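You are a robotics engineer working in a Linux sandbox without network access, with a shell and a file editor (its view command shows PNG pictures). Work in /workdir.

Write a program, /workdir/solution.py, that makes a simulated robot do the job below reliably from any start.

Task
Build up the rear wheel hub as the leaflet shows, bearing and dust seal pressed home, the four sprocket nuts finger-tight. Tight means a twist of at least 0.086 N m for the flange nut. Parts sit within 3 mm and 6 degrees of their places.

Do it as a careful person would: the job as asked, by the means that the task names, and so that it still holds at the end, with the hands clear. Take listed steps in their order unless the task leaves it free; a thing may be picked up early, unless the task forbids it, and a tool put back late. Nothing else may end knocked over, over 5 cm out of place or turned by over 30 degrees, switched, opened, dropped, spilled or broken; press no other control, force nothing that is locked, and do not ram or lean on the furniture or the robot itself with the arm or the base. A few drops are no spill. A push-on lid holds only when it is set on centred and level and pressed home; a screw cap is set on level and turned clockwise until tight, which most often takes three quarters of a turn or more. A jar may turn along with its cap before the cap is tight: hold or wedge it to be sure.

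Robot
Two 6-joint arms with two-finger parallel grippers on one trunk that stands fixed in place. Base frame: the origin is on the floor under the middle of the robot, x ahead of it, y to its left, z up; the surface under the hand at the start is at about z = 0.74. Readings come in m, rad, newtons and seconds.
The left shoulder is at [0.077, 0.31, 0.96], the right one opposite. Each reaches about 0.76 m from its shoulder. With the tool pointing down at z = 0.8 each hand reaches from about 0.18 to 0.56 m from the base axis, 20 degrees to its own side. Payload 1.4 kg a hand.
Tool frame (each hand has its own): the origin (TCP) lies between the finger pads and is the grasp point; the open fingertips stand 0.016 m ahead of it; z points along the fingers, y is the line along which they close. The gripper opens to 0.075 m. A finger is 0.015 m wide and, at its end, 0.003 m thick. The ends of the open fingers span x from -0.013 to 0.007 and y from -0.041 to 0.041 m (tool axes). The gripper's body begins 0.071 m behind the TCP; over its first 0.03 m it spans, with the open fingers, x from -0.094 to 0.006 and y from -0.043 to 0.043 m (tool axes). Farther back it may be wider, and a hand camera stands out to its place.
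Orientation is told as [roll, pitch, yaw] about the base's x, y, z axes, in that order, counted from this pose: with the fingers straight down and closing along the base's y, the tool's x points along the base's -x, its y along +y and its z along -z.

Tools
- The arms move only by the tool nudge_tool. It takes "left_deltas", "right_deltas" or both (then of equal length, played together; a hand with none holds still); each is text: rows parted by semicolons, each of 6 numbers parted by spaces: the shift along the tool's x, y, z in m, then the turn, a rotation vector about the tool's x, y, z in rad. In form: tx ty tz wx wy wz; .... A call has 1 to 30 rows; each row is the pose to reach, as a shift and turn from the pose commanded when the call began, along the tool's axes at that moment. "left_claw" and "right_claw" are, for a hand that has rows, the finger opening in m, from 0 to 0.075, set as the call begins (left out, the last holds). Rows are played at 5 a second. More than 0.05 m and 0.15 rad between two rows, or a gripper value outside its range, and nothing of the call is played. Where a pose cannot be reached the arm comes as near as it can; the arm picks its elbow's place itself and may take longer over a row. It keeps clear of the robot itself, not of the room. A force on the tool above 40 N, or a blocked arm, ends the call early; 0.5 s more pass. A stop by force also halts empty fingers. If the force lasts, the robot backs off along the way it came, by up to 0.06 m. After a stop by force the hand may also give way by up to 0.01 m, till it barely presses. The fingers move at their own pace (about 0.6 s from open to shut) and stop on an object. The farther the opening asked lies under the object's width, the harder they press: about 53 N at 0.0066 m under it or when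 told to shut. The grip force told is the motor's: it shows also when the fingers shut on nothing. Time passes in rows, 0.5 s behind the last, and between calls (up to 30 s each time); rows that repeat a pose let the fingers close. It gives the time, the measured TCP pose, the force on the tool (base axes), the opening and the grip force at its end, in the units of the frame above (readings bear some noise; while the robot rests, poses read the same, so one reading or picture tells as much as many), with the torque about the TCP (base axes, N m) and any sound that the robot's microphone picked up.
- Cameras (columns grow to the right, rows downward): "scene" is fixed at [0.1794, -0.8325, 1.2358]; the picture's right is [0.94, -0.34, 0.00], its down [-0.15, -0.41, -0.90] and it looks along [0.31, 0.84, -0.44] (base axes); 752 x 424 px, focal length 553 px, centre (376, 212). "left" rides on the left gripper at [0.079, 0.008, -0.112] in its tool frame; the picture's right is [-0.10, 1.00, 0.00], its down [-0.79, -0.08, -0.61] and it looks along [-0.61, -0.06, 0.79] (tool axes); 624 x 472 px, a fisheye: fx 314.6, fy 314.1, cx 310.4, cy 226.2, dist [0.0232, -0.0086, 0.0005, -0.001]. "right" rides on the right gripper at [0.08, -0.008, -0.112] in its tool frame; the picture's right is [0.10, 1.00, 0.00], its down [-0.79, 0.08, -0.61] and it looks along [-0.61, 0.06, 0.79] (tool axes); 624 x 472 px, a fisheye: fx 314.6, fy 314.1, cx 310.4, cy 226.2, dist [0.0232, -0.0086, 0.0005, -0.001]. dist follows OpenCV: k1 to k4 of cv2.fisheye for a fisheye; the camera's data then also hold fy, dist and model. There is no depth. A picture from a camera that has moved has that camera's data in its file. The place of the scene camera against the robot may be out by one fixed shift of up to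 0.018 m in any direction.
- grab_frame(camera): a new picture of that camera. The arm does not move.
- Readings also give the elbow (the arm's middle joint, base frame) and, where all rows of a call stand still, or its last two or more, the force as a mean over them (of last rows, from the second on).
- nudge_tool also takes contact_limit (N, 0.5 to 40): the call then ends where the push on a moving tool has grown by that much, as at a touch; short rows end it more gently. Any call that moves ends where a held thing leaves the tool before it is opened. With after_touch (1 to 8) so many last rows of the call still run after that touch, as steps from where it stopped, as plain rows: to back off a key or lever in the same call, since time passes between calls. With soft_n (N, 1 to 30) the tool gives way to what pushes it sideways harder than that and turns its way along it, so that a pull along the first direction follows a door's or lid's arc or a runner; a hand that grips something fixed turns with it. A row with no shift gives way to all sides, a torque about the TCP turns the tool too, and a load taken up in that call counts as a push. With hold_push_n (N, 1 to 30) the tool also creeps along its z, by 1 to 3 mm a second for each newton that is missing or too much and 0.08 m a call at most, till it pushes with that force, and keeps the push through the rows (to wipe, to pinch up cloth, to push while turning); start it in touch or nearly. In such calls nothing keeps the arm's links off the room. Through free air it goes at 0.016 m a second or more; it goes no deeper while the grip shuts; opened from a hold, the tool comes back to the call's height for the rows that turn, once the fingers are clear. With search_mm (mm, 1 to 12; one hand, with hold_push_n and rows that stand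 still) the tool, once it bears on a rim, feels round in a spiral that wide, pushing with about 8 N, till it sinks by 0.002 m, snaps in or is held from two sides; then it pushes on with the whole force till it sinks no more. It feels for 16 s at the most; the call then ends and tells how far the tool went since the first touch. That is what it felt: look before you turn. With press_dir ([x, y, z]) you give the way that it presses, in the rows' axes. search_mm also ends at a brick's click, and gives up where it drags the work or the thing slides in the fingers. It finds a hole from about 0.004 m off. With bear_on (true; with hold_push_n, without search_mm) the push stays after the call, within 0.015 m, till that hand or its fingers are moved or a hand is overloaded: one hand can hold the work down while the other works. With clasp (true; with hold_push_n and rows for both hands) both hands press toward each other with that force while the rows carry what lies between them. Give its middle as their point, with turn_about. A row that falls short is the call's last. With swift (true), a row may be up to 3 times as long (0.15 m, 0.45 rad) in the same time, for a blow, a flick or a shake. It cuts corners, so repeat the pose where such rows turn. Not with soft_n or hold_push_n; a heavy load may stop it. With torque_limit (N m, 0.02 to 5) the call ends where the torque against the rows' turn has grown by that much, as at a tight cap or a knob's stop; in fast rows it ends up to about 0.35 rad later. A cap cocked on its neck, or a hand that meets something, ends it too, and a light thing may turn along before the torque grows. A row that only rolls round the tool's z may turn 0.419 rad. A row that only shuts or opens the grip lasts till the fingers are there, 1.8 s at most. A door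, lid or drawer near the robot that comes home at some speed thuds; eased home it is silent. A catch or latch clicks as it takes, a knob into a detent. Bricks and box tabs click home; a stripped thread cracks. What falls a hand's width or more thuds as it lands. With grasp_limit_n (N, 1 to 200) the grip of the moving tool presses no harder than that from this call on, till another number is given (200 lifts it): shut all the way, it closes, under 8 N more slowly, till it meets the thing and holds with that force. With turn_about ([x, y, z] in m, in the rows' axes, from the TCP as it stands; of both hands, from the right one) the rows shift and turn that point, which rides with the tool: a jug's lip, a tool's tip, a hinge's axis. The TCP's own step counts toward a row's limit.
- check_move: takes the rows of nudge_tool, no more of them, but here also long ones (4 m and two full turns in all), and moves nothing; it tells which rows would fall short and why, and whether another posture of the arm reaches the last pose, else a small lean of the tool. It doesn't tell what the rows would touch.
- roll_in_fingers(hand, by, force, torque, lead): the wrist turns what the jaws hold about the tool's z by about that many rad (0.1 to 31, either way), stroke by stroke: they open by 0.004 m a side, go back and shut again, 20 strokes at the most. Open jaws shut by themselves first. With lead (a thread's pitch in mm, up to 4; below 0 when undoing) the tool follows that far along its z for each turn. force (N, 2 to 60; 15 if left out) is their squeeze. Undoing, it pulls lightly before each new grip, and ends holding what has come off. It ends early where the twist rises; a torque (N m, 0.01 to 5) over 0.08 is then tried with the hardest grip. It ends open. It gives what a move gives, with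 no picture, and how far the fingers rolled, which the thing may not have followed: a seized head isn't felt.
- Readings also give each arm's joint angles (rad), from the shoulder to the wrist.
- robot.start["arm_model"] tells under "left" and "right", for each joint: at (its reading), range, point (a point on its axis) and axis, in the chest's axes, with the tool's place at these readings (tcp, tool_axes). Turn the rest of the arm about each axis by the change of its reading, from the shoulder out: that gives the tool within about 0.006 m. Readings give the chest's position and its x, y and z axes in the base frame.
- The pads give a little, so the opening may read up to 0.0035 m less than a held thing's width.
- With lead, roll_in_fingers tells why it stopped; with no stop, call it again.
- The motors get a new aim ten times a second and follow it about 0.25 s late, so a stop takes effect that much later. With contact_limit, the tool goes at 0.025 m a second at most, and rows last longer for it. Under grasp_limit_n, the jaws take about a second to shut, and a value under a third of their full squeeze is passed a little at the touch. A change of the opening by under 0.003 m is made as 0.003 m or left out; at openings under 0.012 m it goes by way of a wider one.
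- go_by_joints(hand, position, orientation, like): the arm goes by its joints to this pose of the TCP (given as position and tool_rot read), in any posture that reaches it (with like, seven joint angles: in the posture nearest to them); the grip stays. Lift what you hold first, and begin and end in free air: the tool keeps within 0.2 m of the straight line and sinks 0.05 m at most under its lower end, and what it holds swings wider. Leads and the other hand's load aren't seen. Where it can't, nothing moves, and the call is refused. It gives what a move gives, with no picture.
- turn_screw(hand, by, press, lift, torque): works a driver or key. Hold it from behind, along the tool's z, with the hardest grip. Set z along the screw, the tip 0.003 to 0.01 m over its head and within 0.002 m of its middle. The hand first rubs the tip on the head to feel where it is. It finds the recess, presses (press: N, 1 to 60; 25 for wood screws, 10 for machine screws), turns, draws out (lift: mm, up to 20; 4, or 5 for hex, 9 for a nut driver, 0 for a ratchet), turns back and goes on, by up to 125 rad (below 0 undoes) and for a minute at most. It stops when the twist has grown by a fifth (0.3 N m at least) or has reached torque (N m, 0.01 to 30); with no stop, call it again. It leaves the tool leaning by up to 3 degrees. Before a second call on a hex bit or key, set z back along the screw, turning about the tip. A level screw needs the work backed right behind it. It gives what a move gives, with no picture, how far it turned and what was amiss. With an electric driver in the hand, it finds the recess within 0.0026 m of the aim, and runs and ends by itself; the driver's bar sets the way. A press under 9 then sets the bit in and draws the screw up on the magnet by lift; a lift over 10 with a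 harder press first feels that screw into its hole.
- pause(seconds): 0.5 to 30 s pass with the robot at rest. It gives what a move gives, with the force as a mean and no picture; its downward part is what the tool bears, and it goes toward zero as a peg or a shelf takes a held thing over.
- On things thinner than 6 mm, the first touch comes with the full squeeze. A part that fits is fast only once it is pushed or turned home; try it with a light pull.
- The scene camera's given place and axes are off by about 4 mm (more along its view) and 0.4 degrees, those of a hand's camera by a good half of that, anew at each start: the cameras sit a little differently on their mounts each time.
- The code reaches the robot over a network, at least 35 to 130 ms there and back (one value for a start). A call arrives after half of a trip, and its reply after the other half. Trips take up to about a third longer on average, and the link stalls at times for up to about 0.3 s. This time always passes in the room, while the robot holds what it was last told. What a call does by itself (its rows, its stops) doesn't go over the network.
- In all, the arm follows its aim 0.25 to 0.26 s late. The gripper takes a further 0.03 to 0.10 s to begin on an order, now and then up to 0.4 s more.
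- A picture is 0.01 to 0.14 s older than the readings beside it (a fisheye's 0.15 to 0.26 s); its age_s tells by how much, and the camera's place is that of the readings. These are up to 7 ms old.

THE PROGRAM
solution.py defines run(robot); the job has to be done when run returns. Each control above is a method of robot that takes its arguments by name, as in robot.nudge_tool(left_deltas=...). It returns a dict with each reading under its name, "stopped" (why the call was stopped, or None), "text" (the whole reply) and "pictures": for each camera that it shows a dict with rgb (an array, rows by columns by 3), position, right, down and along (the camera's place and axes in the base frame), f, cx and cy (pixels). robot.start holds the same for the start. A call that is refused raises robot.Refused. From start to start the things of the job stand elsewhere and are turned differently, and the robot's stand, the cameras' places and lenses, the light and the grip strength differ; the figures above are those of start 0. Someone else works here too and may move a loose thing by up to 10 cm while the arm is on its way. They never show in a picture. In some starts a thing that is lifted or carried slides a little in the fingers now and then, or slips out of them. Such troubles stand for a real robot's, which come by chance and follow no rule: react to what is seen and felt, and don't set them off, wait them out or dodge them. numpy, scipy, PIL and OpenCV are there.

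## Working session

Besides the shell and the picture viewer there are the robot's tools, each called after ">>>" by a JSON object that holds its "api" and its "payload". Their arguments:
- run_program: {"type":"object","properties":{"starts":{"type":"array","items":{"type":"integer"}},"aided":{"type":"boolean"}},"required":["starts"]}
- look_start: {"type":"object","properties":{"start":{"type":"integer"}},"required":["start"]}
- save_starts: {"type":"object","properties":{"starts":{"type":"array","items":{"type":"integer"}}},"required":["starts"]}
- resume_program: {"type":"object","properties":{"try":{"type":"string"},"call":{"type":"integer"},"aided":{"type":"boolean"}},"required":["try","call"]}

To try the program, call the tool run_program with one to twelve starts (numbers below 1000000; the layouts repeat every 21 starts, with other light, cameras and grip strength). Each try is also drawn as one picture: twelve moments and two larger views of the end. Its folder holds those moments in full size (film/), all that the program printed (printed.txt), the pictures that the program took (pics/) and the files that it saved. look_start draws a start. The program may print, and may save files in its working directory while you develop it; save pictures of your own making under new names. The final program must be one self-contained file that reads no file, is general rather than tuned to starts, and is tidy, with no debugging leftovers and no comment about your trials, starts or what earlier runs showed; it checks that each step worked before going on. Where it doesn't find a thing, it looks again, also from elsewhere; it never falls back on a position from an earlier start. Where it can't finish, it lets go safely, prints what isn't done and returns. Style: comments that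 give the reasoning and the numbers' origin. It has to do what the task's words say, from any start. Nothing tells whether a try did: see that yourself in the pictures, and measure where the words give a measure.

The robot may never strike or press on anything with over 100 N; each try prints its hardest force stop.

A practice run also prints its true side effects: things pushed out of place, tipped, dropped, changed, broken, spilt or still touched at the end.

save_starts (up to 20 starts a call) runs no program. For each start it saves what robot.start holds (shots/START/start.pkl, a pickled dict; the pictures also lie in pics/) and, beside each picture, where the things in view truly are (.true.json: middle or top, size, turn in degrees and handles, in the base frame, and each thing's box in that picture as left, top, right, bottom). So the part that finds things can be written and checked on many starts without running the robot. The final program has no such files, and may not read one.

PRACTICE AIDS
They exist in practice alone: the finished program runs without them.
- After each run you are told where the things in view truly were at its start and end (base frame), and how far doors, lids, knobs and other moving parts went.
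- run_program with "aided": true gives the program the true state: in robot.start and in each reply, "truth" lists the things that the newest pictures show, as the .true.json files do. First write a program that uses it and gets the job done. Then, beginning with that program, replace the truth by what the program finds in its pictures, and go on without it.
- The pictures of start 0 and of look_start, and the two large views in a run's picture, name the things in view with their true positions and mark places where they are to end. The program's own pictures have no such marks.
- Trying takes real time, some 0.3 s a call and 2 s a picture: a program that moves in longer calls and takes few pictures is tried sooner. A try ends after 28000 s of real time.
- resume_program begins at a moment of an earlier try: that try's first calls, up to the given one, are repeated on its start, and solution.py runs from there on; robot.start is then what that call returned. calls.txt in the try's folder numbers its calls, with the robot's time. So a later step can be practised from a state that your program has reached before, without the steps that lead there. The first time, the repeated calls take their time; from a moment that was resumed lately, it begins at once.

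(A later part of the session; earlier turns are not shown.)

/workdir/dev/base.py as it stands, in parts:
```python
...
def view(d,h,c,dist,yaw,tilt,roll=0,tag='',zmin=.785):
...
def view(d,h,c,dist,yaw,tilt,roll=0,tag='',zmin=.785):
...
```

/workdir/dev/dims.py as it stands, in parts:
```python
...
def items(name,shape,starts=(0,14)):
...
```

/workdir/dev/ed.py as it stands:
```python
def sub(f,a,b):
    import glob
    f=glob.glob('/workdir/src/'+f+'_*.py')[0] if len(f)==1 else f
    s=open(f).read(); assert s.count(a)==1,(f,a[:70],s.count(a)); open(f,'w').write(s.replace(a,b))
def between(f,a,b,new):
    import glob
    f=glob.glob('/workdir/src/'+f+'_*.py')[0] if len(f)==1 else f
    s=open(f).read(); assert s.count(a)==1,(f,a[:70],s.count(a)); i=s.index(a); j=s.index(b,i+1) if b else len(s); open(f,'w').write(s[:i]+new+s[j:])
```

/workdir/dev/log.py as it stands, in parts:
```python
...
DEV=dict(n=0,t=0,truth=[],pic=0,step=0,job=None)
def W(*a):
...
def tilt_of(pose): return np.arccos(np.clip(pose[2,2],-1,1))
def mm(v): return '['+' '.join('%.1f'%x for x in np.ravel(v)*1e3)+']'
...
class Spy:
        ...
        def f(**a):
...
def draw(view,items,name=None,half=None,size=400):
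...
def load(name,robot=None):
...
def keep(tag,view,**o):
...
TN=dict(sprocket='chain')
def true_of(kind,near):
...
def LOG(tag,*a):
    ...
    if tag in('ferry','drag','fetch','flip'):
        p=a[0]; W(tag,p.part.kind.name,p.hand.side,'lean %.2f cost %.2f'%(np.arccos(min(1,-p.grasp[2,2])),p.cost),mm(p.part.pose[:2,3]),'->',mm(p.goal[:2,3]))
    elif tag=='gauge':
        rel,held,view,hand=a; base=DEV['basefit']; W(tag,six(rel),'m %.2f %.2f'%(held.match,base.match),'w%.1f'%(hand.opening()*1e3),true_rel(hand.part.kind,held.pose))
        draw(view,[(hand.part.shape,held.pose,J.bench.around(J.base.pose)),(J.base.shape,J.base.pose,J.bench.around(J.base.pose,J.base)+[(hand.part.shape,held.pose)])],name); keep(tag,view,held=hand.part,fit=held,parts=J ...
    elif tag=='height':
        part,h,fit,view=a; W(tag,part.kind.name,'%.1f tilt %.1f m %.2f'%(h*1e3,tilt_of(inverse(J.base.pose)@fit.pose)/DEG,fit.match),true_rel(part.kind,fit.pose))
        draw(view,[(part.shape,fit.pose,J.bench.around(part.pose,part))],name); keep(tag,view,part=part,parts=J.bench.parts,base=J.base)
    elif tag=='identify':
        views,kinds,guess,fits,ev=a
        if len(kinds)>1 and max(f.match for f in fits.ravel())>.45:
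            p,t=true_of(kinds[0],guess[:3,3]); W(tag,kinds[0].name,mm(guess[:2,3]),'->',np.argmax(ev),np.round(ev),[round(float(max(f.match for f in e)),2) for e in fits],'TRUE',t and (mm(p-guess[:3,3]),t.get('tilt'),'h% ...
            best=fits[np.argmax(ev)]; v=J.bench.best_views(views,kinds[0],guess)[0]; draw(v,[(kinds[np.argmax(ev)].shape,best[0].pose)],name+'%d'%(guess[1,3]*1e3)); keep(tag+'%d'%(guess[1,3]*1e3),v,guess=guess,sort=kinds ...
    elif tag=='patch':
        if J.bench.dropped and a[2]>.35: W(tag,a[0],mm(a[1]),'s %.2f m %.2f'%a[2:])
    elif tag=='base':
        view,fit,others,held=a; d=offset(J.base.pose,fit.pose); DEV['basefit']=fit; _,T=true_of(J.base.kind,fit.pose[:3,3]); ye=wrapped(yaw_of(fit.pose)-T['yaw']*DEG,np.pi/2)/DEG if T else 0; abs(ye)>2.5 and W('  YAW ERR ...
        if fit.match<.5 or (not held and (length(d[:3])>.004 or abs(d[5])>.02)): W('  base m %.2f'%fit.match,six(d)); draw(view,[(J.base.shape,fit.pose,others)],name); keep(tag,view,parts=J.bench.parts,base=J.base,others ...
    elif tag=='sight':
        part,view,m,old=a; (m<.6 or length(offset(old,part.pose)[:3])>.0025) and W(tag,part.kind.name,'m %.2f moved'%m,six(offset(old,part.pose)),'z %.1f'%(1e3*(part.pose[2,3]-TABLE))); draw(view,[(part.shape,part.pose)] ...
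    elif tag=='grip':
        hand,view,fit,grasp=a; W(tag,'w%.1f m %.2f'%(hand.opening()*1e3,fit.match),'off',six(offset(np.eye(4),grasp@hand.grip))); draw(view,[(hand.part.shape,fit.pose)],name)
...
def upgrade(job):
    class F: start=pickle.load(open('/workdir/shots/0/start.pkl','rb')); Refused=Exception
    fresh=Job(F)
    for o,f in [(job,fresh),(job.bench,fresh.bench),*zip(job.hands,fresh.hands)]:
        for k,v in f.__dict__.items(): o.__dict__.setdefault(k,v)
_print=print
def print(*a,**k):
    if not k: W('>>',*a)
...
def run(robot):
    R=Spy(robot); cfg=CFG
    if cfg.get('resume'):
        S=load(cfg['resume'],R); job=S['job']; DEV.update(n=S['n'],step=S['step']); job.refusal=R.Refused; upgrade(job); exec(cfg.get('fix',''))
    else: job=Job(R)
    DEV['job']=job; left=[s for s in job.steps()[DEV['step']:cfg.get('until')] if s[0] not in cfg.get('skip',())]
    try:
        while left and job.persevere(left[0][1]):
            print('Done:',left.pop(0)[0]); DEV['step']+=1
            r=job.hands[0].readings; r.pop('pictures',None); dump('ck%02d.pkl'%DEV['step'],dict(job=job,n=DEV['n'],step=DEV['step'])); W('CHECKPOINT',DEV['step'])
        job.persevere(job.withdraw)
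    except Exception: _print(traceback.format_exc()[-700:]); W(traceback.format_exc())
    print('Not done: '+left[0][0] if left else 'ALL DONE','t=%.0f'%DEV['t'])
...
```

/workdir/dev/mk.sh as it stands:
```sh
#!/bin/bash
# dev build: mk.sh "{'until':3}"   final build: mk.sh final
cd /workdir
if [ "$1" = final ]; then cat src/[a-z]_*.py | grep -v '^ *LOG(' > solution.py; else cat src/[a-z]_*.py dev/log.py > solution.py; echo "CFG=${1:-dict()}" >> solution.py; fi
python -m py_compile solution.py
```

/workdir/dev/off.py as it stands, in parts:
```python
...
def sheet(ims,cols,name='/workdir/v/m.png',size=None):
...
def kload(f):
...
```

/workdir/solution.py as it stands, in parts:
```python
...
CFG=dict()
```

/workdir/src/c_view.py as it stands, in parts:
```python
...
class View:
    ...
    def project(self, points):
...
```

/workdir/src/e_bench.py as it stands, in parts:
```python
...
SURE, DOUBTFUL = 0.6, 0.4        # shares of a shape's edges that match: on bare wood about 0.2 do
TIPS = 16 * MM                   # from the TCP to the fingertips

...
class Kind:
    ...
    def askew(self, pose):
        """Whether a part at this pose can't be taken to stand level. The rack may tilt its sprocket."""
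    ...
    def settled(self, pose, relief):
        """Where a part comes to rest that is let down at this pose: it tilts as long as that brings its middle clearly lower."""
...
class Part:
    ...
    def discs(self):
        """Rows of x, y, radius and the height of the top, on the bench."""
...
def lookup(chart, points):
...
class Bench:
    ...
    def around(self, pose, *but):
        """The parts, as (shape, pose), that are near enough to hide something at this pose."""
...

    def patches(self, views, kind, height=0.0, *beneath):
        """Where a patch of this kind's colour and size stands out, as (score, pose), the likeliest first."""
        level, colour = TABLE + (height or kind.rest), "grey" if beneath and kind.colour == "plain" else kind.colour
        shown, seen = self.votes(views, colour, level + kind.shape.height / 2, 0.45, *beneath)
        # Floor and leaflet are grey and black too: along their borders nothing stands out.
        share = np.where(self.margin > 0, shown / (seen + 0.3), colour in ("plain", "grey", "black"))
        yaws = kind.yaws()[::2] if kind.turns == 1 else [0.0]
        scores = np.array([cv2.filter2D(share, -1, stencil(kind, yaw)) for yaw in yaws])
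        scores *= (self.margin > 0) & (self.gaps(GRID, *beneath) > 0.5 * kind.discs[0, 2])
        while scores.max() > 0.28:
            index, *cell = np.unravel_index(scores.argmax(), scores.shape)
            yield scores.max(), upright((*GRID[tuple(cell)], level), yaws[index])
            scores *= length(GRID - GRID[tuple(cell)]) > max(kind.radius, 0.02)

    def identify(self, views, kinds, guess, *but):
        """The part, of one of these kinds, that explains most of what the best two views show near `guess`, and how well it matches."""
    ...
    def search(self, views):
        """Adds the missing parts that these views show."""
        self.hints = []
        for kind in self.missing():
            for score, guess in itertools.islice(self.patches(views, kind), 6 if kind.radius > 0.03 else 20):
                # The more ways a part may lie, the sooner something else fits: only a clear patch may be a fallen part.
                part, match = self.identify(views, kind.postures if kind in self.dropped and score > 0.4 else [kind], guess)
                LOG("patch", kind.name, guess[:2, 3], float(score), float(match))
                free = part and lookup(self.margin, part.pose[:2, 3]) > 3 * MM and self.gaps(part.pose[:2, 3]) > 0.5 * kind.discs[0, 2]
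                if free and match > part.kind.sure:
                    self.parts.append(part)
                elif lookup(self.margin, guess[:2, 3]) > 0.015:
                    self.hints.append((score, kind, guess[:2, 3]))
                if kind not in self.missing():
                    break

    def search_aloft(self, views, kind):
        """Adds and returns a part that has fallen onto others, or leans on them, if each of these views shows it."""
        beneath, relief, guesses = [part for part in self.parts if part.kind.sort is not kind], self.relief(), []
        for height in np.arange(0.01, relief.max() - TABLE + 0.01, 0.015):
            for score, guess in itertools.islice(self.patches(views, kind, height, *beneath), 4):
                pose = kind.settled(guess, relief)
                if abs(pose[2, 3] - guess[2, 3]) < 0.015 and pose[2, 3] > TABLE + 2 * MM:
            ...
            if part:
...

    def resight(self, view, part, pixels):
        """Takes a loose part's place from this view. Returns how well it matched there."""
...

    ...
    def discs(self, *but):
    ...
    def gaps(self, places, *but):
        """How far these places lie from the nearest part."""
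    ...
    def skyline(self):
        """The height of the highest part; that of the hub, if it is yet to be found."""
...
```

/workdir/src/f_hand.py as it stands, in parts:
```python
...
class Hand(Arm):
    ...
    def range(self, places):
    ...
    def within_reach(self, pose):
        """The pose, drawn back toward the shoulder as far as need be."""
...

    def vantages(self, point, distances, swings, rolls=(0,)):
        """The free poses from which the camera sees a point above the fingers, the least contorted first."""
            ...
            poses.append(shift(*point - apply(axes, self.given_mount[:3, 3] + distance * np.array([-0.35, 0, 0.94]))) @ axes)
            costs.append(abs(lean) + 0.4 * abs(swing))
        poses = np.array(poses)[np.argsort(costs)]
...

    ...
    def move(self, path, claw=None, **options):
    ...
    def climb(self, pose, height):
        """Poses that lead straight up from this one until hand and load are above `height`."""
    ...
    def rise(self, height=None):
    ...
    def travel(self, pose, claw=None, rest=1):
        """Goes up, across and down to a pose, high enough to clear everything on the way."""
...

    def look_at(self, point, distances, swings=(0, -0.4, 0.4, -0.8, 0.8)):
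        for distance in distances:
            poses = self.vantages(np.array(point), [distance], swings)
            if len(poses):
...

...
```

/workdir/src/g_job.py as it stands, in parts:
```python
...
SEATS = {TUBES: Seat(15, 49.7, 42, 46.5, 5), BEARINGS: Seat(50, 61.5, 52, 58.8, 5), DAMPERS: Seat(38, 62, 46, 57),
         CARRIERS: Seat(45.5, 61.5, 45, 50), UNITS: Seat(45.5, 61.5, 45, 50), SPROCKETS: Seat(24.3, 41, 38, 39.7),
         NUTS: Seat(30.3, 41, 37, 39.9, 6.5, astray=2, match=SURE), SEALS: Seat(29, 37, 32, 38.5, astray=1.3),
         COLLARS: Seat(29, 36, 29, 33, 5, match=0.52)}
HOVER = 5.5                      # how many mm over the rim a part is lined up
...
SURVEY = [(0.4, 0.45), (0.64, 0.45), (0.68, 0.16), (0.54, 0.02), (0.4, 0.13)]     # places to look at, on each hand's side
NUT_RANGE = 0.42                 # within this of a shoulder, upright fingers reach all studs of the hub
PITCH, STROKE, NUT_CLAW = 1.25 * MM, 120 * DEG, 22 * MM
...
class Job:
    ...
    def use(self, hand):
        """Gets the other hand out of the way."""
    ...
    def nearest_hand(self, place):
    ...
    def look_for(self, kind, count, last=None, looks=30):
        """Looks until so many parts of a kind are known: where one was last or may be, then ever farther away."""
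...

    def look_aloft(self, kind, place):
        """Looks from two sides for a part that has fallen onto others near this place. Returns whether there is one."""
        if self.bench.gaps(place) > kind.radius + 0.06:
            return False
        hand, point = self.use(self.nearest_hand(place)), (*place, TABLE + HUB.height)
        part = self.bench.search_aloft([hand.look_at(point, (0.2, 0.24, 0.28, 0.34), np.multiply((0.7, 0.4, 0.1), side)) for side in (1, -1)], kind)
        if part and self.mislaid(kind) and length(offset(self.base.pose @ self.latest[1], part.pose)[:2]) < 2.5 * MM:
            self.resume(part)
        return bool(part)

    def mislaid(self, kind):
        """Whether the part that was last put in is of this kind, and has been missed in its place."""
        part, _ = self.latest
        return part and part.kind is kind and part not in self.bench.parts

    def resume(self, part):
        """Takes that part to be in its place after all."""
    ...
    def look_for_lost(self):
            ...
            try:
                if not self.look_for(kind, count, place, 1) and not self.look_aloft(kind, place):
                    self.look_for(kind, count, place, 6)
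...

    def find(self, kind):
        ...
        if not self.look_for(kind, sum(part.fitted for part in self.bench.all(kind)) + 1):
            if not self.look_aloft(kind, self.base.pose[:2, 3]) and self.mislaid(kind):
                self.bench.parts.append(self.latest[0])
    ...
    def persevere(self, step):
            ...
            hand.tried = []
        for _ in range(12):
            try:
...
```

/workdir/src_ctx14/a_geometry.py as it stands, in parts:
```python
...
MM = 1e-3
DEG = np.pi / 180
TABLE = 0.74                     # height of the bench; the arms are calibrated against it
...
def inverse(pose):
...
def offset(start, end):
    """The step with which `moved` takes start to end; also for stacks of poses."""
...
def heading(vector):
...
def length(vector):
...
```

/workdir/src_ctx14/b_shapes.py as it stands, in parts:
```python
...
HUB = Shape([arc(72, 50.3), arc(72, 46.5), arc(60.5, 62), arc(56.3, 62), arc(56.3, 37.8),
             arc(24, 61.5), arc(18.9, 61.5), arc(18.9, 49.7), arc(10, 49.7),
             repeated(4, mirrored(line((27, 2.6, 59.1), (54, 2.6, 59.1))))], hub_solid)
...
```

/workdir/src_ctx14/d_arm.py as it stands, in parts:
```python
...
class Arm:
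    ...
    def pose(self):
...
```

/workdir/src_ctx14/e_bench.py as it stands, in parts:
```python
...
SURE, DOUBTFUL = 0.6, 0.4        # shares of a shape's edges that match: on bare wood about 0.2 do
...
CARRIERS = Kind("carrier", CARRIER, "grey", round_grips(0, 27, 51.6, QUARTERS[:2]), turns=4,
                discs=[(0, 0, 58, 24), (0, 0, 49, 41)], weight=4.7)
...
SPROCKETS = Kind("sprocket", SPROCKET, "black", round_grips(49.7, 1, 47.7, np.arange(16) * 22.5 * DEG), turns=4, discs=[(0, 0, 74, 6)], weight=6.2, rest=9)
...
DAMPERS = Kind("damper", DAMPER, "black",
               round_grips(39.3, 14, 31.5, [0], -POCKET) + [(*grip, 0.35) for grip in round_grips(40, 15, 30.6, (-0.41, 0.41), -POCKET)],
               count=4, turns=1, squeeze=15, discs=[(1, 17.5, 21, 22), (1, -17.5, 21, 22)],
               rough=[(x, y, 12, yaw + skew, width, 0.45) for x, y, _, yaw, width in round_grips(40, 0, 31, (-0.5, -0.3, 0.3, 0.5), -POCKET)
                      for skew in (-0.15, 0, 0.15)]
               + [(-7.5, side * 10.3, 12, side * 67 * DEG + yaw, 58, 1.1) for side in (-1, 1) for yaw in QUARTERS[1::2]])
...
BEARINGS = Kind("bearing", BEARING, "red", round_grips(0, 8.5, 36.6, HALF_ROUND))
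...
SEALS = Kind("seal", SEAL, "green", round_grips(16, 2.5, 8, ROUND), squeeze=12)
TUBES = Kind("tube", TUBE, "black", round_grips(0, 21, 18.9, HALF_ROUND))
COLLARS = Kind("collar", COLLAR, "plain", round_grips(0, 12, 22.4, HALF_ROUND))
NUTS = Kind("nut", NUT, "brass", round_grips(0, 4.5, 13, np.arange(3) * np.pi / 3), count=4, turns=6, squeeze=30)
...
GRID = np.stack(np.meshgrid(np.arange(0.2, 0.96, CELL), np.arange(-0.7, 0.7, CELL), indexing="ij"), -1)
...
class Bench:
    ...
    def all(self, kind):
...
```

```bash
cd /workdir; cat > /tmp/e4.py <<'E'
exec(open('/workdir/dev/ed.py').read())
between('g','    def look_aloft(self, kind, place):','    def mislaid(','''    def look_aloft(self, kind, place):
        """Looks from two sides for a part that has fallen among or onto others near this place. Returns whether there is one."""
        known = len(self.bench.all(kind))
        if self.bench.gaps(place) < kind.radius + 0.06:
            hand, point = self.use(self.nearest_hand(place)), (*place, TABLE + HUB.height)
            views = [hand.look_at(point, (0.2, 0.24, 0.28, 0.34), np.multiply((0.7, 0.4, 0.1), side)) for side in (1, -1)]
            self.bench.search(views)
            part = len(self.bench.all(kind)) == known and self.bench.search_aloft(views, kind)
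            if part and self.mislaid(kind) and length(offset(self.base.pose @ self.latest[1], part.pose)[:2]) < 2.5 * MM:
                self.resume(part)
        return len(self.bench.all(kind)) > known

''')
sub('dev/log.py','''    R=Spy(robot); cfg=CFG
    if cfg.get('resume'):
        S=load(cfg['resume'],R); job=S['job']; DEV.update(n=S['n'],step=S['step']); job.refusal=R.Refused; upgrade(job); exec(cfg.get('fix',''))
    else: job=Job(R)
    DEV['job']=job; left=''','''    R=Spy(robot); cfg=CFG
    if cfg.get('pre'): exec(open('/workdir/dev/'+cfg['pre']).read(),globals())
    if cfg.get('resume'):
        S=load(cfg['resume'],R); job=S['job']; DEV.update(n=S['n'],step=S['step']); job.refusal=R.Refused; upgrade(job); exec(cfg.get('fix',''))
    else: job=Job(R)
    DEV['job']=job; left=''')
sub('dev/log.py','''    elif tag=='patch':''','''    elif tag=='aloft':
        part,score,ms,views=a; p,t=true_of(part.kind,part.pose[:3,3])
        W(tag,part.kind.name,part.kind.sort.postures.index(part.kind),'s %.2f'%score,np.round(ms,2),mm(part.pose[:3,3]),'tilt %.0f'%(tilt_of(part.pose)/DEG),'TRUE',t and (mm(p-part.pose[:3,3]),t.get('tilt'),'h%.0f'%(1e3*np.ptp(t['foot_top_z']))))
        draw(views[-1],[(part.shape,part.pose,J.bench.around(part.pose,part))],name+'%02d'%(100*score))
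        for i,v in enumerate(views): keep(tag+str(i),v,bench=J.bench,sort=part.kind.sort)
    elif tag=='patch':''')
sub('dev/log.py','''        for k,v in f.__dict__.items(): o.__dict__.setdefault(k,v)
''','''        for k,v in f.__dict__.items(): o.__dict__.setdefault(k,v)
    for p in job.bench.parts: p.__dict__.setdefault('jammed',False)
''')
E
python /tmp/e4.py; cat > dev/drop.py <<'E'
# practice: let parts fall over the assembly, to exercise the recovery
_s=int(os.getcwd().split('start')[-1]); _rng=np.random.default_rng(_s)
if _s%2: _todo=[TUBES,BEARINGS,None,DAMPERS,CARRIERS][(_s//2)%2:]; CFG['skip']=('damper 3','damper 4'); CFG['until']=9
else: _todo=[SPROCKETS,NUTS,SEALS,COLLARS]; CFG['skip']=('distance tube','bearing','damper 1','damper 2','damper 3','damper 4','nut 2','nut 3','nut 4','bearing still fast','bearing fast at the end')
_put=Job.put_in
def put_in(s,hand,place):
    K=hand.part.kind
    if K in _todo and not (K is DAMPERS and not any(p.fitted for p in s.bench.all(K))):
        _todo.remove(K); r=_rng.uniform(.02,.06+(K.radius if K.radius>.05 else 0)*.7); a=_rng.uniform(0,6.28)
        goal=s.base.pose@place; goal[:3,3]=s.base.pose[:3,3]+(r*np.cos(a),r*np.sin(a),(SEATS[K].rim+HOVER)*MM)
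        hand.travel(hand.climb(hand.within_reach(goal@inverse(hand.grip)),s.bench.skyline()+.02)[-1]); W('DROP',K.name,'r %.0f'%(r*1e3))
        hand.move([hand.aim]*4,min(hand.width+.012,.075))
    return _put(s,hand,place)
Job.put_in=put_in
def _nut(s,stud):
    hand=s.nearest_hand(s.base.pose[:2,3]); Job._twist=Job.twist
    Job.twist=staticmethod(lambda hand,swept:(_ for _ in ()).throw(KeyError()))
    try: _fit_nut(s,stud)
    except KeyError: s.pending=None; hand.rise()
_fit_nut=Job.fit_nut; Job.fit_nut=_nut
_sa=Bench.search_aloft
def search_aloft(s,views,kind):
    for i,v in enumerate(views): keep('aloft'+str(i),v,bench=s,sort=kind)
    r=_sa(s,views,kind); W('ALOFT',kind.name,bool(r),[(mm(t['centre']),t.get('tilt')) for t in DEV['truth'] if TN.get(kind.name,kind.name) in t['name'] and t['centre'][2]>.76],'base',mm(DEV['job'].base.pose[:3,3])); return r
Bench.search_aloft=search_aloft
_lf=Job.look_for
Job.look_for=lambda s,kind,count,last=None,looks=30:_lf(s,kind,count,last,min(looks,8))
_pe=Job.persevere
import inspect
E
sed -i 's/for _ in range(12):/for _ in range(TRIES):/' src/g_job.py; python - <<'E'
exec(open('/workdir/dev/ed.py').read())
sub('g','NUT_RANGE = 0.42 ','TRIES = 12                       # how often a step is begun before it is given up\nNUT_RANGE = 0.42 ')
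E
echo "TRIES=7" >> dev/drop.py; dev/mk.sh "dict(pre='drop.py')"
```

```text
(no output)
```

>>> {"api": "run_program", "payload": {"starts": [154,159], "aided": true}}

```text
start 154: the program ran to its end; ended at 685 s after 340 calls; force stops 0; side effects: rh sprocket on the floor; picture: runs/061_start154/film.png
truly, at the start (base frame, m): rear wheel hub middle [0.456, 0.002, 0.771], turned -49.0 degrees; black distance tube middle [0.651, 0.215, 0.757], turned 11.0 degrees; rubber damper middle [0.426, 0.172, 0.751], turned -13.0 degrees; rubber damper middle [0.524, 0.166, 0.751], turned -96.0 degrees; rubber damper middle [0.413, 0.34, 0.751], turned -56.0 degrees; rubber damper middle [0.53, 0.293, 0.751], turned 18.0 degrees; sprocket carrier middle [0.419, -0.186, 0.761], turned -91.0 degrees; chain sprocket middle [0.601, -0.227, 0.752], turned -74.0 degrees; silver axle collar middle [0.341, 0.247, 0.751], turned 116.0 degrees; wheel bearing middle [0.344, 0.165, 0.746], turned 66.0 degrees; green dust seal middle [0.638, -0.009, 0.744], turned 171.0 degrees; flange nut middle [0.309, -0.195, 0.746], turned -132.0 degrees; flange nut middle [0.489, -0.393, 0.746], turned 112.0 degrees; flange nut middle [0.669, -0.372, 0.746], turned 69.0 degrees; flange nut middle [0.491, -0.345, 0.746], turned -158.0 degrees
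truly, at the end (base frame, m): rear wheel hub middle [0.384, -0.038, 0.771], turned -49.0 degrees; black distance tube middle [0.651, 0.215, 0.757], turned 11.0 degrees; rubber damper middle [0.426, 0.172, 0.751], turned -13.0 degrees; rubber damper middle [0.524, 0.166, 0.751], turned -96.0 degrees; rubber damper middle [0.413, 0.34, 0.751], turned -56.0 degrees; rubber damper middle [0.53, 0.293, 0.751], turned 18.0 degrees; sprocket carrier middle [0.387, -0.033, 0.805], turned -46.0 degrees; chain sprocket middle [0.249, -0.217, 0.003], turned -23.0 degrees; silver axle collar middle [0.341, 0.247, 0.751], turned 116.0 degrees; wheel bearing middle [0.344, 0.165, 0.746], turned 66.0 degrees; green dust seal middle [0.638, -0.009, 0.744], turned 171.0 degrees; flange nut middle [0.3, -0.225, 0.746], turned -86.0 degrees; flange nut middle [0.489, -0.393, 0.746], turned 112.0 degrees; flange nut middle [0.669, -0.372, 0.746], turned 69.0 degrees; flange nut middle [0.491, -0.345, 0.746], turned -158.0 degrees
Setback: the sprocket slipped out of the fingers
Setback: no sprocket lies on the bench
Setback: no sprocket lies on the bench
Setback: no sprocket lies on the bench
Setback: no sprocket lies on the bench
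Setback: no sprocket lies on the bench
Setback: no sprocket lies on the bench
Not done: sprocket t=685

start 159: the program ran to its end; ended at 1419 s after 609 calls; force stops 0; side effects: rh carrier on the floor; picture: runs/061_start159/film.png
truly, at the start (base frame, m): rear wheel hub middle [0.515, -0.136, 0.771], turned 0.0 degrees; black distance tube middle [0.495, 0.17, 0.757], turned -121.0 degrees; rubber damper middle [0.504, 0.047, 0.751], turned -16.0 degrees; rubber damper middle [0.345, 0.073, 0.751], turned 144.0 degrees; rubber damper middle [0.36, -0.046, 0.751], turned -76.0 degrees; rubber damper middle [0.603, 0.21, 0.751], turned 172.0 degrees; sprocket carrier middle [0.437, -0.292, 0.761], turned -92.0 degrees; chain sprocket middle [0.607, -0.327, 0.752], turned -75.0 degrees; silver axle collar middle [0.444, 0.086, 0.751], turned -162.0 degrees; wheel bearing middle [0.587, -0.003, 0.746], turned 175.0 degrees; green dust seal middle [0.487, 0.295, 0.744], turned -102.0 degrees; flange nut middle [0.4, -0.146, 0.746], turned 159.0 degrees; flange nut middle [0.484, -0.414, 0.746], turned 128.0 degrees; flange nut middle [0.423, -0.396, 0.746], turned -158.0 degrees; flange nut middle [0.365, -0.434, 0.746], turned 149.0 degrees
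truly, at the end (base frame, m): rear wheel hub middle [0.387, -0.039, 0.771], turned 1.0 degrees; rubber damper middle [0.361, -0.066, 0.789], turned -133.0 degrees; rubber damper middle [0.36, -0.012, 0.789], turned 136.0 degrees; rubber damper middle [0.603, 0.21, 0.751], turned 172.0 degrees; sprocket carrier middle [0.388, 0.196, 0.021], turned -122.0 degrees; chain sprocket middle [0.607, -0.327, 0.752], turned -75.0 degrees; silver axle collar middle [0.444, 0.086, 0.751], turned -162.0 degrees; wheel bearing middle [0.387, -0.039, 0.796], turned 178.0 degrees; green dust seal middle [0.487, 0.295, 0.744], turned -102.0 degrees; flange nut middle [0.363, -0.195, 0.746], turned 60.0 degrees; flange nut middle [0.484, -0.414, 0.746], turned 128.0 degrees; flange nut middle [0.423, -0.396, 0.746], turned -158.0 degrees; flange nut middle [0.365, -0.434, 0.746], turned 149.0 degrees
Setback: the bearing slipped out of the fingers
Setback: the damper slipped out of the fingers
Setback: the carrier slipped out of the fingers
Setback: no carrier lies on the bench
Setback: no carrier lies on the bench
Setback: no carrier lies on the bench
Setback: no carrier lies on the bench
Setback: no carrier lies on the bench
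Setback: no carrier lies on the bench
Not done: carrier t=1418
```

```bash
cd /workdir/runs; for r in 061_start154 061_start159; do echo == $r; grep -v "gauge\|held m\|miss \[\|circle\|press\|tips\|touch\|CHECKP" $r/log.txt | sed -n '/DROP/,$p' | cut -c1-190 | awk '/find/{n++; if(n>9) next} {print}' | head -44; done
```

```text
== 061_start154
#124 t247 DROP sprocket r 74
#125 t249   said: heard: thud
#125 t249 >> Setback: the sprocket slipped out of the fingers
#128 t252 sight nut m 0.30 moved [0.0 0.0 0.2 0.0 0.1 -0.0] z 0.2
#128 t252 patch nut [292.5 -225.0] s 0.58 m 0.00
#128 t252 find sprocket [ 0.334 -0.098] ['sprocket', 'nut']
#132 t257 ALOFT sprocket False [] base [375.1 -35.7 786.1]
#134 t259 identify nut [295.0 -225.0] -> 0 [59. 24. 14.] [0.78, 0.67, 0.53] TRUE ('[5.0 0.0 0.0]', 0, 'h12')
#134 t259 patch nut [295.0 -225.0] s 0.60 m 0.78
#134 t259 find sprocket [ 0.334 -0.098] ['sprocket', 'nut']
#136 t262 identify nut [295.0 -225.0] -> 0 [59. 24. 14.] [0.78, 0.67, 0.53] TRUE ('[5.0 0.0 0.0]', 0, 'h12')
#136 t262 patch nut [295.0 -225.0] s 0.60 m 0.78
#136 t262 find sprocket [ 0.4  -0.12] ['sprocket', 'nut']
#139 t271 identify nut [295.0 -225.0] -> 0 [85. 42. 34.] [0.78, 0.67, 0.66] TRUE ('[5.0 0.0 0.0]', 0, 'h12')
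#139 t271 patch nut [295.0 -225.0] s 0.58 m 0.78
#139 t271 find sprocket [0.4  0.04] ['sprocket', 'nut']
#143 t280 identify nut [292.5 -225.0] -> 0 [81. 46. 11.] [0.79, 0.69, 0.52] TRUE ('[7.5 0.0 0.0]', 0, 'h12')
#143 t280 patch nut [292.5 -225.0] s 0.54 m 0.79
#143 t280 find sprocket [ 0.4  -0.28] ['sprocket', 'nut']
#146 t285 identify nut [292.5 -225.0] -> 0 [81. 46. 11.] [0.79, 0.69, 0.52] TRUE ('[7.5 0.0 0.0]', 0, 'h12')
#146 t285 patch nut [292.5 -225.0] s 0.54 m 0.79
#146 t285 find sprocket [ 0.55 -0.12] ['sprocket', 'nut']
#150 t296 identify nut [292.5 -225.0] -> 0 [55. 27. 10.] [0.79, 0.58, 0.52] TRUE ('[7.5 0.0 0.0]', 0, 'h12')
#150 t296 patch nut [292.5 -225.0] s 0.54 m 0.79
#150 t296 find sprocket [0.55 0.04] ['sprocket', 'nut']
#154 t306 identify nut [295.0 -225.0] -> 0 [82. 21. 31.] [0.79, 0.53, 0.6] TRUE ('[5.0 0.0 0.0]', 0, 'h12')
#154 t306 patch nut [295.0 -225.0] s 0.54 m 0.79
#154 t306 find nut [ 0.3   -0.194] ['sprocket', 'nut']
#157 t310 identify nut [295.0 -225.0] -> 0 [78. 31. 16.] [0.78, 0.53, 0.5] TRUE ('[5.0 0.0 0.0]', 0, 'h12')
#157 t310 patch nut [295.0 -225.0] s 0.61 m 0.78
#157 t310 find nut [ 0.3   -0.194] ['sprocket', 'nut']
#160 t314 identify nut [295.0 -225.0] -> 0 [78. 31. 16.] [0.78, 0.53, 0.5] TRUE ('[5.0 0.0 0.0]', 0, 'h12')
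#160 t314 patch nut [295.0 -225.0] s 0.61 m 0.78
#162 t317 identify nut [295.0 -225.0] -> 0 [78. 31. 16.] [0.78, 0.53, 0.5] TRUE ('[5.0 0.0 0.0]', 0, 'h12')
#162 t317 patch nut [295.0 -225.0] s 0.62 m 0.78
#166 t326 identify nut [295.0 -225.0] -> 0 [27. 19. 22.] [0.66, 0.67, 0.67] TRUE ('[5.0 0.0 0.0]', 0, 'h12')
#166 t326 patch nut [295.0 -225.0] s 0.56 m 0.66
#169 t337 identify nut [295.0 -225.0] -> 0 [27. 19. 22.] [0.66, 0.67, 0.67] TRUE ('[5.0 0.0 0.0]', 0, 'h12')
#169 t337 patch nut [295.0 -225.0] s 0.56 m 0.66
#172 t341 identify nut [295.0 -220.0] -> 0 [26. 19.  6.] [0.65, 0.67, 0.48] TRUE ('[5.0 -5.0 0.0]', 0, 'h12')
#172 t341 patch nut [295.0 -220.0] s 0.57 m 0.65
#201 t398 ALOFT sprocket False [] base [375.1 -35.7 786.1]
#201 t398 >> Setback: no sprocket lies on the bench
#229 t455 ALOFT sprocket False [] base [375.1 -35.7 786.1]
== 061_start159
#195 t356 DROP bearing r 52
#196 t358 >> Setback: the bearing slipped out of the fingers
#201 t363 find bearing [ 0.336 -0.067] ['bearing']
#205 t367 aloft bearing 0 s 0.48 [0.76 0.76] [336.3 -69.1 803.0] tilt 0 TRUE ('[0.7 5.1 -1.0]', 0, 'h12')
#205 t367 ALOFT bearing True [('[337.0 -64.0 808.0]', 0)] base [384.5 -42.9 741.3]
#205 t367 ferry bearing right lean 0.00 cost 0.16 [336.3 -69.1] -> [480.0 -180.0]
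#214 t384 grip w35.5 m 0.76 off [0.6 0.6 0.9 0.3 -0.0 0.3]
#223 t398 fetch bearing right lean 0.00 cost 0.03 [479.9 -179.9] -> [384.8 -43.2]
#238 t417 grip w35.1 m 0.78 off [0.1 -0.0 0.5 0.3 -0.3 0.0]
#263 t447 height bearing 0.6 tilt 0.8 m 0.80 TRUE-est [-1.1 0.3 0.4] h12
#272 t460   said: heard: snap
#279 t467 height bearing 0.0 tilt 1.2 m 0.79 TRUE-est [-0.2 0.1 -0.0] h12
#279 t467 >> Done: bearing
#280 t470 fetch damper right lean 0.00 cost 0.04 [344.6 71.4] -> [358.0 -16.5]
#293 t486 grip w32.6 m 0.59 off [0.6 -1.3 4.3 -0.4 -0.3 3.9]
#319 t522 >> Done: damper 1
#320 t523 fetch damper left lean 0.14 cost 0.16 [398.1 201.8] -> [359.4 -69.2]
#334 t548 grip w31.5 m 0.70 off [0.1 -0.2 1.2 0.4 0.9 -4.3]
#336 t553 DROP damper r 34
#337 t555 >> Setback: the damper slipped out of the fingers
#343 t567 find damper [ 0.375 -0.008] ['damper']
#347 t571 identify damper [414.1 -17.5] -> 1 [  61.   88. -113.  -36.  -18.  -31.] [0.48, 0.55, 0.38, 0.46, 0.46, 0.44] TRUE ('[-39.1 15.5 7.9]', 0, 'h22')
#347 t571 identify damper [405.1 -22.4] -> 1 [  41.   62. -143. -125.   -2.  -30.] [0.44, 0.48, 0.36, 0.38, 0.49, 0.45] TRUE ('[-30.1 20.4 1.0]', 0, 'h22')
#347 t571 identify damper [399.8 -24.3] -> 1 [   7.   53. -126. -116.  -25.  -47.] [0.41, 0.49, 0.38, 0.36, 0.46, 0.43] TRUE ('[-24.8 22.3 -0.0]', 0, 'h22')
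#347 t571 sight damper m 0.45 moved [-1.1 -2.2 0.9 0.0 0.0 -0.3] z 62.8
#347 t571 sight damper m 0.45 moved [0.3 -0.0 0.9 0.0 0.0 -0.4] z 62.8
#347 t571 aloft damper 1 s 0.42 [0.45 0.45] [403.7 -23.2 802.8] tilt 0 TRUE ('[-28.7 21.2 -0.8]', 0, 'h22')
#347 t571 identify damper [407.5 -22.5] -> 1 [ -15.   14. -122. -141.  -49.  -35.] [0.39, 0.42, 0.4, 0.35, 0.43, 0.46] TRUE ('[-32.5 20.5 0.1]', 0, 'h22')
#347 t571 identify damper [401.3 -23.5] -> 1 [  18.   51. -130. -102.  -18.  -25.] [0.43, 0.49, 0.37, 0.4, 0.47, 0.46] TRUE ('[-26.3 21.5 0.0]', 0, 'h22')
#347 t571 identify damper [398.8 -24.1] -> 1 [   1.   34. -122. -113.  -31.  -20.] [0.41, 0.44, 0.38, 0.37, 0.46, 0.46] TRUE ('[-23.8 22.1 -0.0]', 0, 'h22')
#347 t571 sight damper m 0.39 moved [0.0 0.0 2.9 -0.4 3.1 -0.0] z 64.6
#347 t571 sight damper m 0.44 moved [1.7 0.5 1.2 0.0 0.0 -1.3] z 62.8
#347 t571 aloft damper 1 s 0.38 [0.39 0.44] [403.6 -23.2 802.8] tilt 0 TRUE ('[-28.6 21.2 -0.8]', 0, 'h22')
#347 t571 identify damper [398.7 -23.4] -> 1 [   1.   51. -113.  -90.  -17.  -19.] [0.4, 0.49, 0.38, 0.42, 0.46, 0.46] TRUE ('[-23.7 21.4 0.0]', 0, 'h22')
#347 t571 identify damper [398.6 -24.2] -> 1 [  11.   52. -151. -107.  -33.  -33.] [0.42, 0.49, 0.35, 0.38, 0.45, 0.43] TRUE ('[-23.6 22.2 -0.0]', 0, 'h22')
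#347 t571 sight damper m 0.45 moved [-1.1 -2.3 0.9 0.0 0.0 -0.2] z 62.8
#347 t571 sight damper m 0.44 moved [0.3 -0.0 0.9 0.0 0.0 -0.4] z 62.8
#347 t571 aloft damper 1 s 0.33 [0.45 0.44] [403.7 -23.2 802.8] tilt 0 TRUE ('[-28.7 21.2 -0.8]', 0, 'h22')
#347 t571 ALOFT damper False [('[360.0 -13.0 789.0]', 0), ('[375.0 -2.0 813.0]', 0)] base [384.6 -43.2 741.2]
#349 t603 find damper [ 0.375 -0.008] ['damper']
#352 t613 sight damper m 0.87 moved [1.0 -3.4 -1.5 0.0 0.0 -0.2] z -1.5
#352 t613 sight collar m 0.73 moved [-1.3 -3.0 -0.3 0.0 0.0 -0.0] z -0.3
#352 t613 find damper [0.4  0.04] ['damper']
#355 t622 find damper [ 0.4  -0.12] ['damper']
```

```bash
cd /workdir; ls runs/061_start159/k | grep aloft | tr '\n' ' '; cat > /tmp/c4.py <<'E'
exec(open('/workdir/dev/off.py').read())
ims=[]
for i in (0,1):
    o=kload('/workdir/runs/061_start159/k/0347_aloft%d.pkl'%i); v=o['view']; c=v.project(np.array([.38,-.02,.8])).astype(int)
    ims.append(cv2.resize(cv2.getRectSubPix(v.rgb[...,::-1].copy(),(300,300),tuple(map(float,c))),(500,500)))
sheet(ims,2)
E
python /tmp/c4.py; grep -n "DROP\|Done\|ALOFT\|Setback" runs/061_start159/log.txt | sed -n 9,24p | cut -c1-170
```

```text
0205_aloft0.pkl 0205_aloft1.pkl 0347_aloft0.pkl 0347_aloft1.pkl 0435_aloft0.pkl 0435_aloft1.pkl 0479_aloft0.pkl 0479_aloft1.pkl 0505_aloft0.pkl 0505_aloft1.pkl 0531_aloft0.pkl 0531_aloft1.pkl 0557_aloft0.pkl 0557_aloft1.pkl 0582_aloft0.pkl 0582_aloft1.pkl 0608_aloft0.pkl 0608_aloft1.pkl 122:#336 t553 DROP damper r 34
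123:#337 t555 >> Setback: the damper slipped out of the fingers
142:#347 t571 ALOFT damper False [('[360.0 -13.0 789.0]', 0), ('[375.0 -2.0 813.0]', 0)] base [384.6 -43.2 741.2]
166:#408 t716 >> Done: damper 2
171:#424 t748 DROP carrier r 100
173:#425 t750 >> Setback: the carrier slipped out of the fingers
178:#435 t769 ALOFT carrier False [] base [385.6 -42.9 741.1]
214:#479 t918 ALOFT carrier False [] base [385.6 -42.9 741.1]
215:#479 t918 >> Setback: no carrier lies on the bench
234:#505 t1009 ALOFT carrier False [] base [385.6 -42.9 741.1]
235:#505 t1009 >> Setback: no carrier lies on the bench
254:#531 t1102 ALOFT carrier False [] base [385.6 -42.9 741.1]
255:#531 t1102 >> Setback: no carrier lies on the bench
274:#557 t1195 ALOFT carrier False [] base [385.6 -42.9 741.1]
275:#557 t1195 >> Setback: no carrier lies on the bench
295:#582 t1294 ALOFT carrier False [] base [385.6 -42.9 741.1]
```

View /workdir/v/m.png

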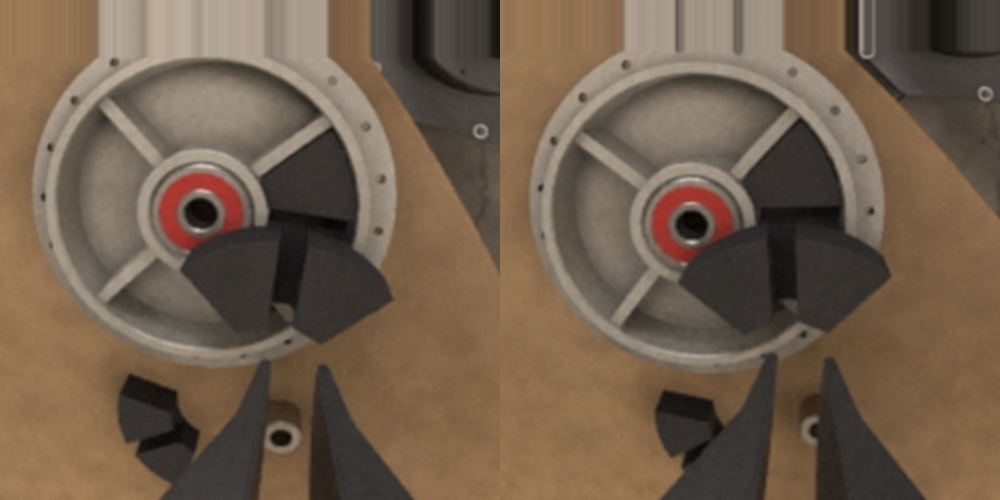

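```bash
cd /workdir; cat > /tmp/e5.py <<'E'
exec(open('/workdir/dev/ed.py').read())
sub('e','''    def patches(self, views, kind, height=0.0, *beneath):
        """Where a patch of this kind's colour and size stands out, as (score, pose), the likeliest first."""
        level, colour = TABLE + (height or kind.rest), "grey" if beneath and kind.colour == "plain" else kind.colour
''','''    def patches(self, views, kind, height=0.0):
        """Where a patch of this kind's colour and size stands out, as (score, pose), the likeliest first.

        On the bench the known parts are left out; at a height over it they are the background.
        """
        level, beneath = TABLE + (height or kind.rest), self.parts if height else []
        colour = "grey" if height and kind.colour == "plain" else kind.colour
''')
sub('e','''            scores *= length(GRID - GRID[tuple(cell)]) > max(kind.radius, 0.02)''','''            scores *= length(GRID - GRID[tuple(cell)]) > (0.02 if height else max(kind.radius, 0.02))''')
between('e','        beneath, relief, guesses =','    def resight(','''        def new(pose):
            return all(length(other.pose[:2, 3] - pose[:2, 3]) > 0.012 for other in self.all(kind))

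        relief, guesses = self.relief(), []
        for height in np.arange(0.01, relief.max() - TABLE + 0.01, 0.015):
            for score, guess in itertools.islice(self.patches(views, kind, height), 7):
                pose = kind.settled(guess, relief)
                if abs(pose[2, 3] - guess[2, 3]) < 0.012 and pose[2, 3] > TABLE + 2 * MM and new(pose):
                    guesses.append((score, pose))
        for score, pose in sorted(guesses, key=lambda pair: -pair[0])[:8]:
            # A better place gives a better tilt, and that a better place.
            for _ in range(3):
                part, _ = self.identify(views, kind.postures, pose)
                pose = part.kind.settled(part.pose, relief) if part else pose
            if part and new(pose):
                part.level, part.pose = max(pose[2, 3], TABLE + MM), part.pose if part.kind.askew(pose) else pose
                matches = [self.resight(view, part, 8) for view in views]
                LOG("aloft", part, float(score), matches, views)
                if min(matches) > DOUBTFUL and max(matches) > SURE:
                    self.parts.append(part)
                    return part
        return None

''')
sub('e','''                free = part and lookup(self.margin, part.pose[:2, 3]) > 3 * MM and self.gaps(part.pose[:2, 3]) > 0.5 * kind.discs[0, 2]
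''','''                # Along the bench's edge the floor passes for a grey or black part, but not for a coloured one.
                free = (part and lookup(self.margin, part.pose[:2, 3]) >= 3 * MM * (kind.colour in DRAB)
                        and self.gaps(part.pose[:2, 3]) > 0.5 * kind.discs[0, 2])
''')
sub('e','''colour in ("plain", "grey", "black"))''','''colour in DRAB)''')
sub('e','''TIPS = 16 * MM ''','''DRAB = ("plain", "grey", "black")
TIPS = 16 * MM ''')
sub('f','''    def vantages(self, point, distances, swings, rolls=(0,)):''','''    def vantages(self, point, distances, swings, rolls=(0,), favoured=0.0):''')
sub('f','''0.4 * abs(swing))''','''0.4 * abs(swing) if not favoured else abs(lean) + abs(swing - favoured))''')
sub('f','''costs.append(abs(lean) + 0.4 * abs(swing) if not favoured else abs(lean) + abs(swing - favoured))''','''costs.append(abs(lean) + (abs(swing - favoured) if favoured else 0.4 * abs(swing)))''')
sub('f','''    def look_at(self, point, distances, swings=(0, -0.4, 0.4, -0.8, 0.8)):
        for distance in distances:
            poses = self.vantages(np.array(point), [distance], swings)''','''    def look_at(self, point, distances, swing=0.0):
        """Looks at a point from the first of these distances that can be had, swung round it as near to `swing` as can be."""
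        for distance in distances:
            poses = self.vantages(np.array(point), [distance], (0, -0.4, 0.4, -0.8, 0.8), favoured=swing)''')
sub('g','''(0.2, 0.24, 0.28, 0.34), np.multiply((0.7, 0.4, 0.1), side)) for side in (1, -1)]''','''(0.2, 0.24, 0.28, 0.34), swing) for swing in (0.8, -0.8)]''')
E
python /tmp/e5.py; cat > /tmp/c5.py <<'E'
exec(open('/workdir/dev/off.py').read())
def LOG(tag,*a):
    if tag=='aloft':
        part,score,ms,views=a; OUT.append('%d s%.2f %s %s t%.0f'%(part.kind.sort.postures.index(part.kind),score,np.round(ms,2),mm(part.pose[:3,3]),tilt_of(part.pose)/DEG))
for a in sys.argv[1:]:
    run,n,*ks=a.split(':'); os_=[kload('/workdir/runs/%s/k/%04d_aloft%d.pkl'%(run,int(n),i)) for i in (0,1)]
    for K in [eval(k) for k in ks] or [os_[0]['sort']]:
        b=kload('/workdir/runs/%s/k/%04d_aloft0.pkl'%(run,int(n)))['bench']; OUT=[]; t=time.time(); p=b.search_aloft([o['view'] for o in os_],K)
        print(a.split(':')[:2],K.name,bool(p),'%.0fs'%(time.time()-t),len(OUT),OUT[-1:] if p else sorted(OUT,key=lambda s:s.split('[')[1])[-2:])
E
python /tmp/c5.py 061_start159:347 061_start159:205 061_start159:435:CARRIERS:DAMPERS:TUBES:COLLARS:NUTS:BEARINGS:SPROCKETS 061_start154:132:SPROCKETS:COLLARS:NUTS:SEALS; python /tmp/c3.py
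```

```text
['061_start159', '347'] damper True 17s 1 ['0 s0.66 [0.8  0.78] [374.9 -6.8 802.3] t0']
['061_start159', '205'] bearing True 1s 1 ['0 s0.48 [0.76 0.76] [336.3 -69.1 803.0] t0']
['061_start159', '435'] carrier False 0s 0 []
['061_start159', '435'] damper False 109s 8 ['0 s0.75 [0.49 0.48] [582.3 195.3 759.4] t0', '4 s0.41 [0.6  0.42] [387.4 8.7 792.5] t27']
['061_start159', '435'] tube True 1s 1 ['1 s0.60 [0.59 0.66] [594.0 216.6 760.7] t0']
['061_start159', '435'] collar False 8s 7 ['1 s0.56 [0.47 0.4 ] [359.7 17.9 790.6] t0', '1 s0.55 [0.48 0.36] [410.5 -21.0 779.8] t0']
['061_start159', '435'] nut False 0s 0 []
['061_start159', '435'] bearing False 0s 0 []
['061_start159', '435'] sprocket False 0s 0 []
['061_start154', '132'] sprocket False 0s 0 []
['061_start154', '132'] collar False 5s 6 ['1 s0.51 [0.47 0.54] [314.0 -27.9 788.5] t0', '1 s0.53 [0.52 0.59] [392.6 -94.7 789.5] t0']
['061_start154', '132'] nut False 0s 0 []
['061_start154', '132'] seal False 0s 0 []
  aloft 0.006 0.6 [0.81 0.82] [ 0.423 -0.1    0.826] tilt 1 level 0.8207
060_start149 [ 0.423 -0.1    0.826] 4.997813940048218
  aloft 0.006 0.47 [0.91 0.89] [ 0.496 -0.073  0.772] tilt 26 level 0.7669
056_start134 [ 0.496 -0.073  0.772] 6.32377028465271
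  aloft 0.017 0.86 [0.83 0.85] [ 0.399 -0.007  0.817] tilt 0 level 0.8166
060_start157 [ 0.399 -0.007  0.817] 4.331319808959961
```

```bash
cd /workdir; cat > /tmp/e6.py <<'E'
exec(open('/workdir/dev/ed.py').read())
sub('e','''    def search_aloft(self, views, kind):
        """Adds and returns a part that has fallen onto others, or leans on them, if each of these views shows it."""
        def new(pose):
            return all(length(other.pose[:2, 3] - pose[:2, 3]) > 0.012 for other in self.all(kind))
''','''    def search_aloft(self, views, kind, place, least):
        """Adds and returns a part that lies or leans on others near a place, if it matches by at least so much in each view."""
        def new(pose):
            return (length(pose[:2, 3] - place) < kind.radius + 0.09
                    and all(length(other.pose[:2, 3] - pose[:2, 3]) > 0.012 for other in self.all(kind)))
''')
sub('e','''                if min(matches) > DOUBTFUL and max(matches) > SURE:''','''                if min(matches) > least:''')
sub('g','def look_aloft(self, kind, place):','def look_aloft(self, kind, place, least):')
sub('g','self.bench.search_aloft(views, kind)','self.bench.search_aloft(views, kind, place, least)')
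sub('g','''                if not self.look_for(kind, count, place, 1) and not self.look_aloft(kind, place):''','''                # Among other parts much matches by chance: at first only a clear find counts there.
                if not self.look_for(kind, count, place, 1) and not self.look_aloft(kind, place, SURE + 0.04):''')
sub('g','self.look_aloft(kind, self.base.pose[:2, 3]) and','self.look_aloft(kind, self.base.pose[:2, 3], SURE - 0.08) and')
sub('dev/drop.py','''def search_aloft(s,views,kind):''','''def search_aloft(s,views,kind,place,least):''')
sub('dev/drop.py','''bench=s,sort=kind)''','''bench=s,sort=kind,place=place)''')
sub('dev/drop.py','''_sa(s,views,kind);''','''_sa(s,views,kind,place,least);''')
sub('dev/drop.py','a=_rng.uniform(0,6.28)','a=heading(hand.pose()[:3,3]-s.base.pose[:3,3])+_rng.uniform(-.3,.3)')
sub('dev/drop.py','TRIES=7','TRIES=5')
sub('dev/log.py','''        for i,v in enumerate(views): keep(tag+str(i),v,bench=J.bench,sort=part.kind.sort)
''','')
sub('dev/log.py','''    elif tag=='identify':
        views,kinds,guess,fits,ev=a
        if len(kinds)>1 and''','''    elif tag=='identify':
        views,kinds,guess,fits,ev=a
        if len(kinds)>1 and guess[2,3]<TABLE+.002 and''')
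sub('/tmp/c5.py',"[o['view'] for o in os_],K)","[o['view'] for o in os_],K,os_[0].get('place',np.array([.38,-.04])),.64)")
E
python /tmp/e6.py; python /tmp/c5.py 061_start159:205;  dev/mk.sh "dict(pre='drop.py')"
```

```text
['061_start159', '205'] bearing True 1s 1 ['0 s0.48 [0.76 0.76] [336.3 -69.1 803.0] t0']
```

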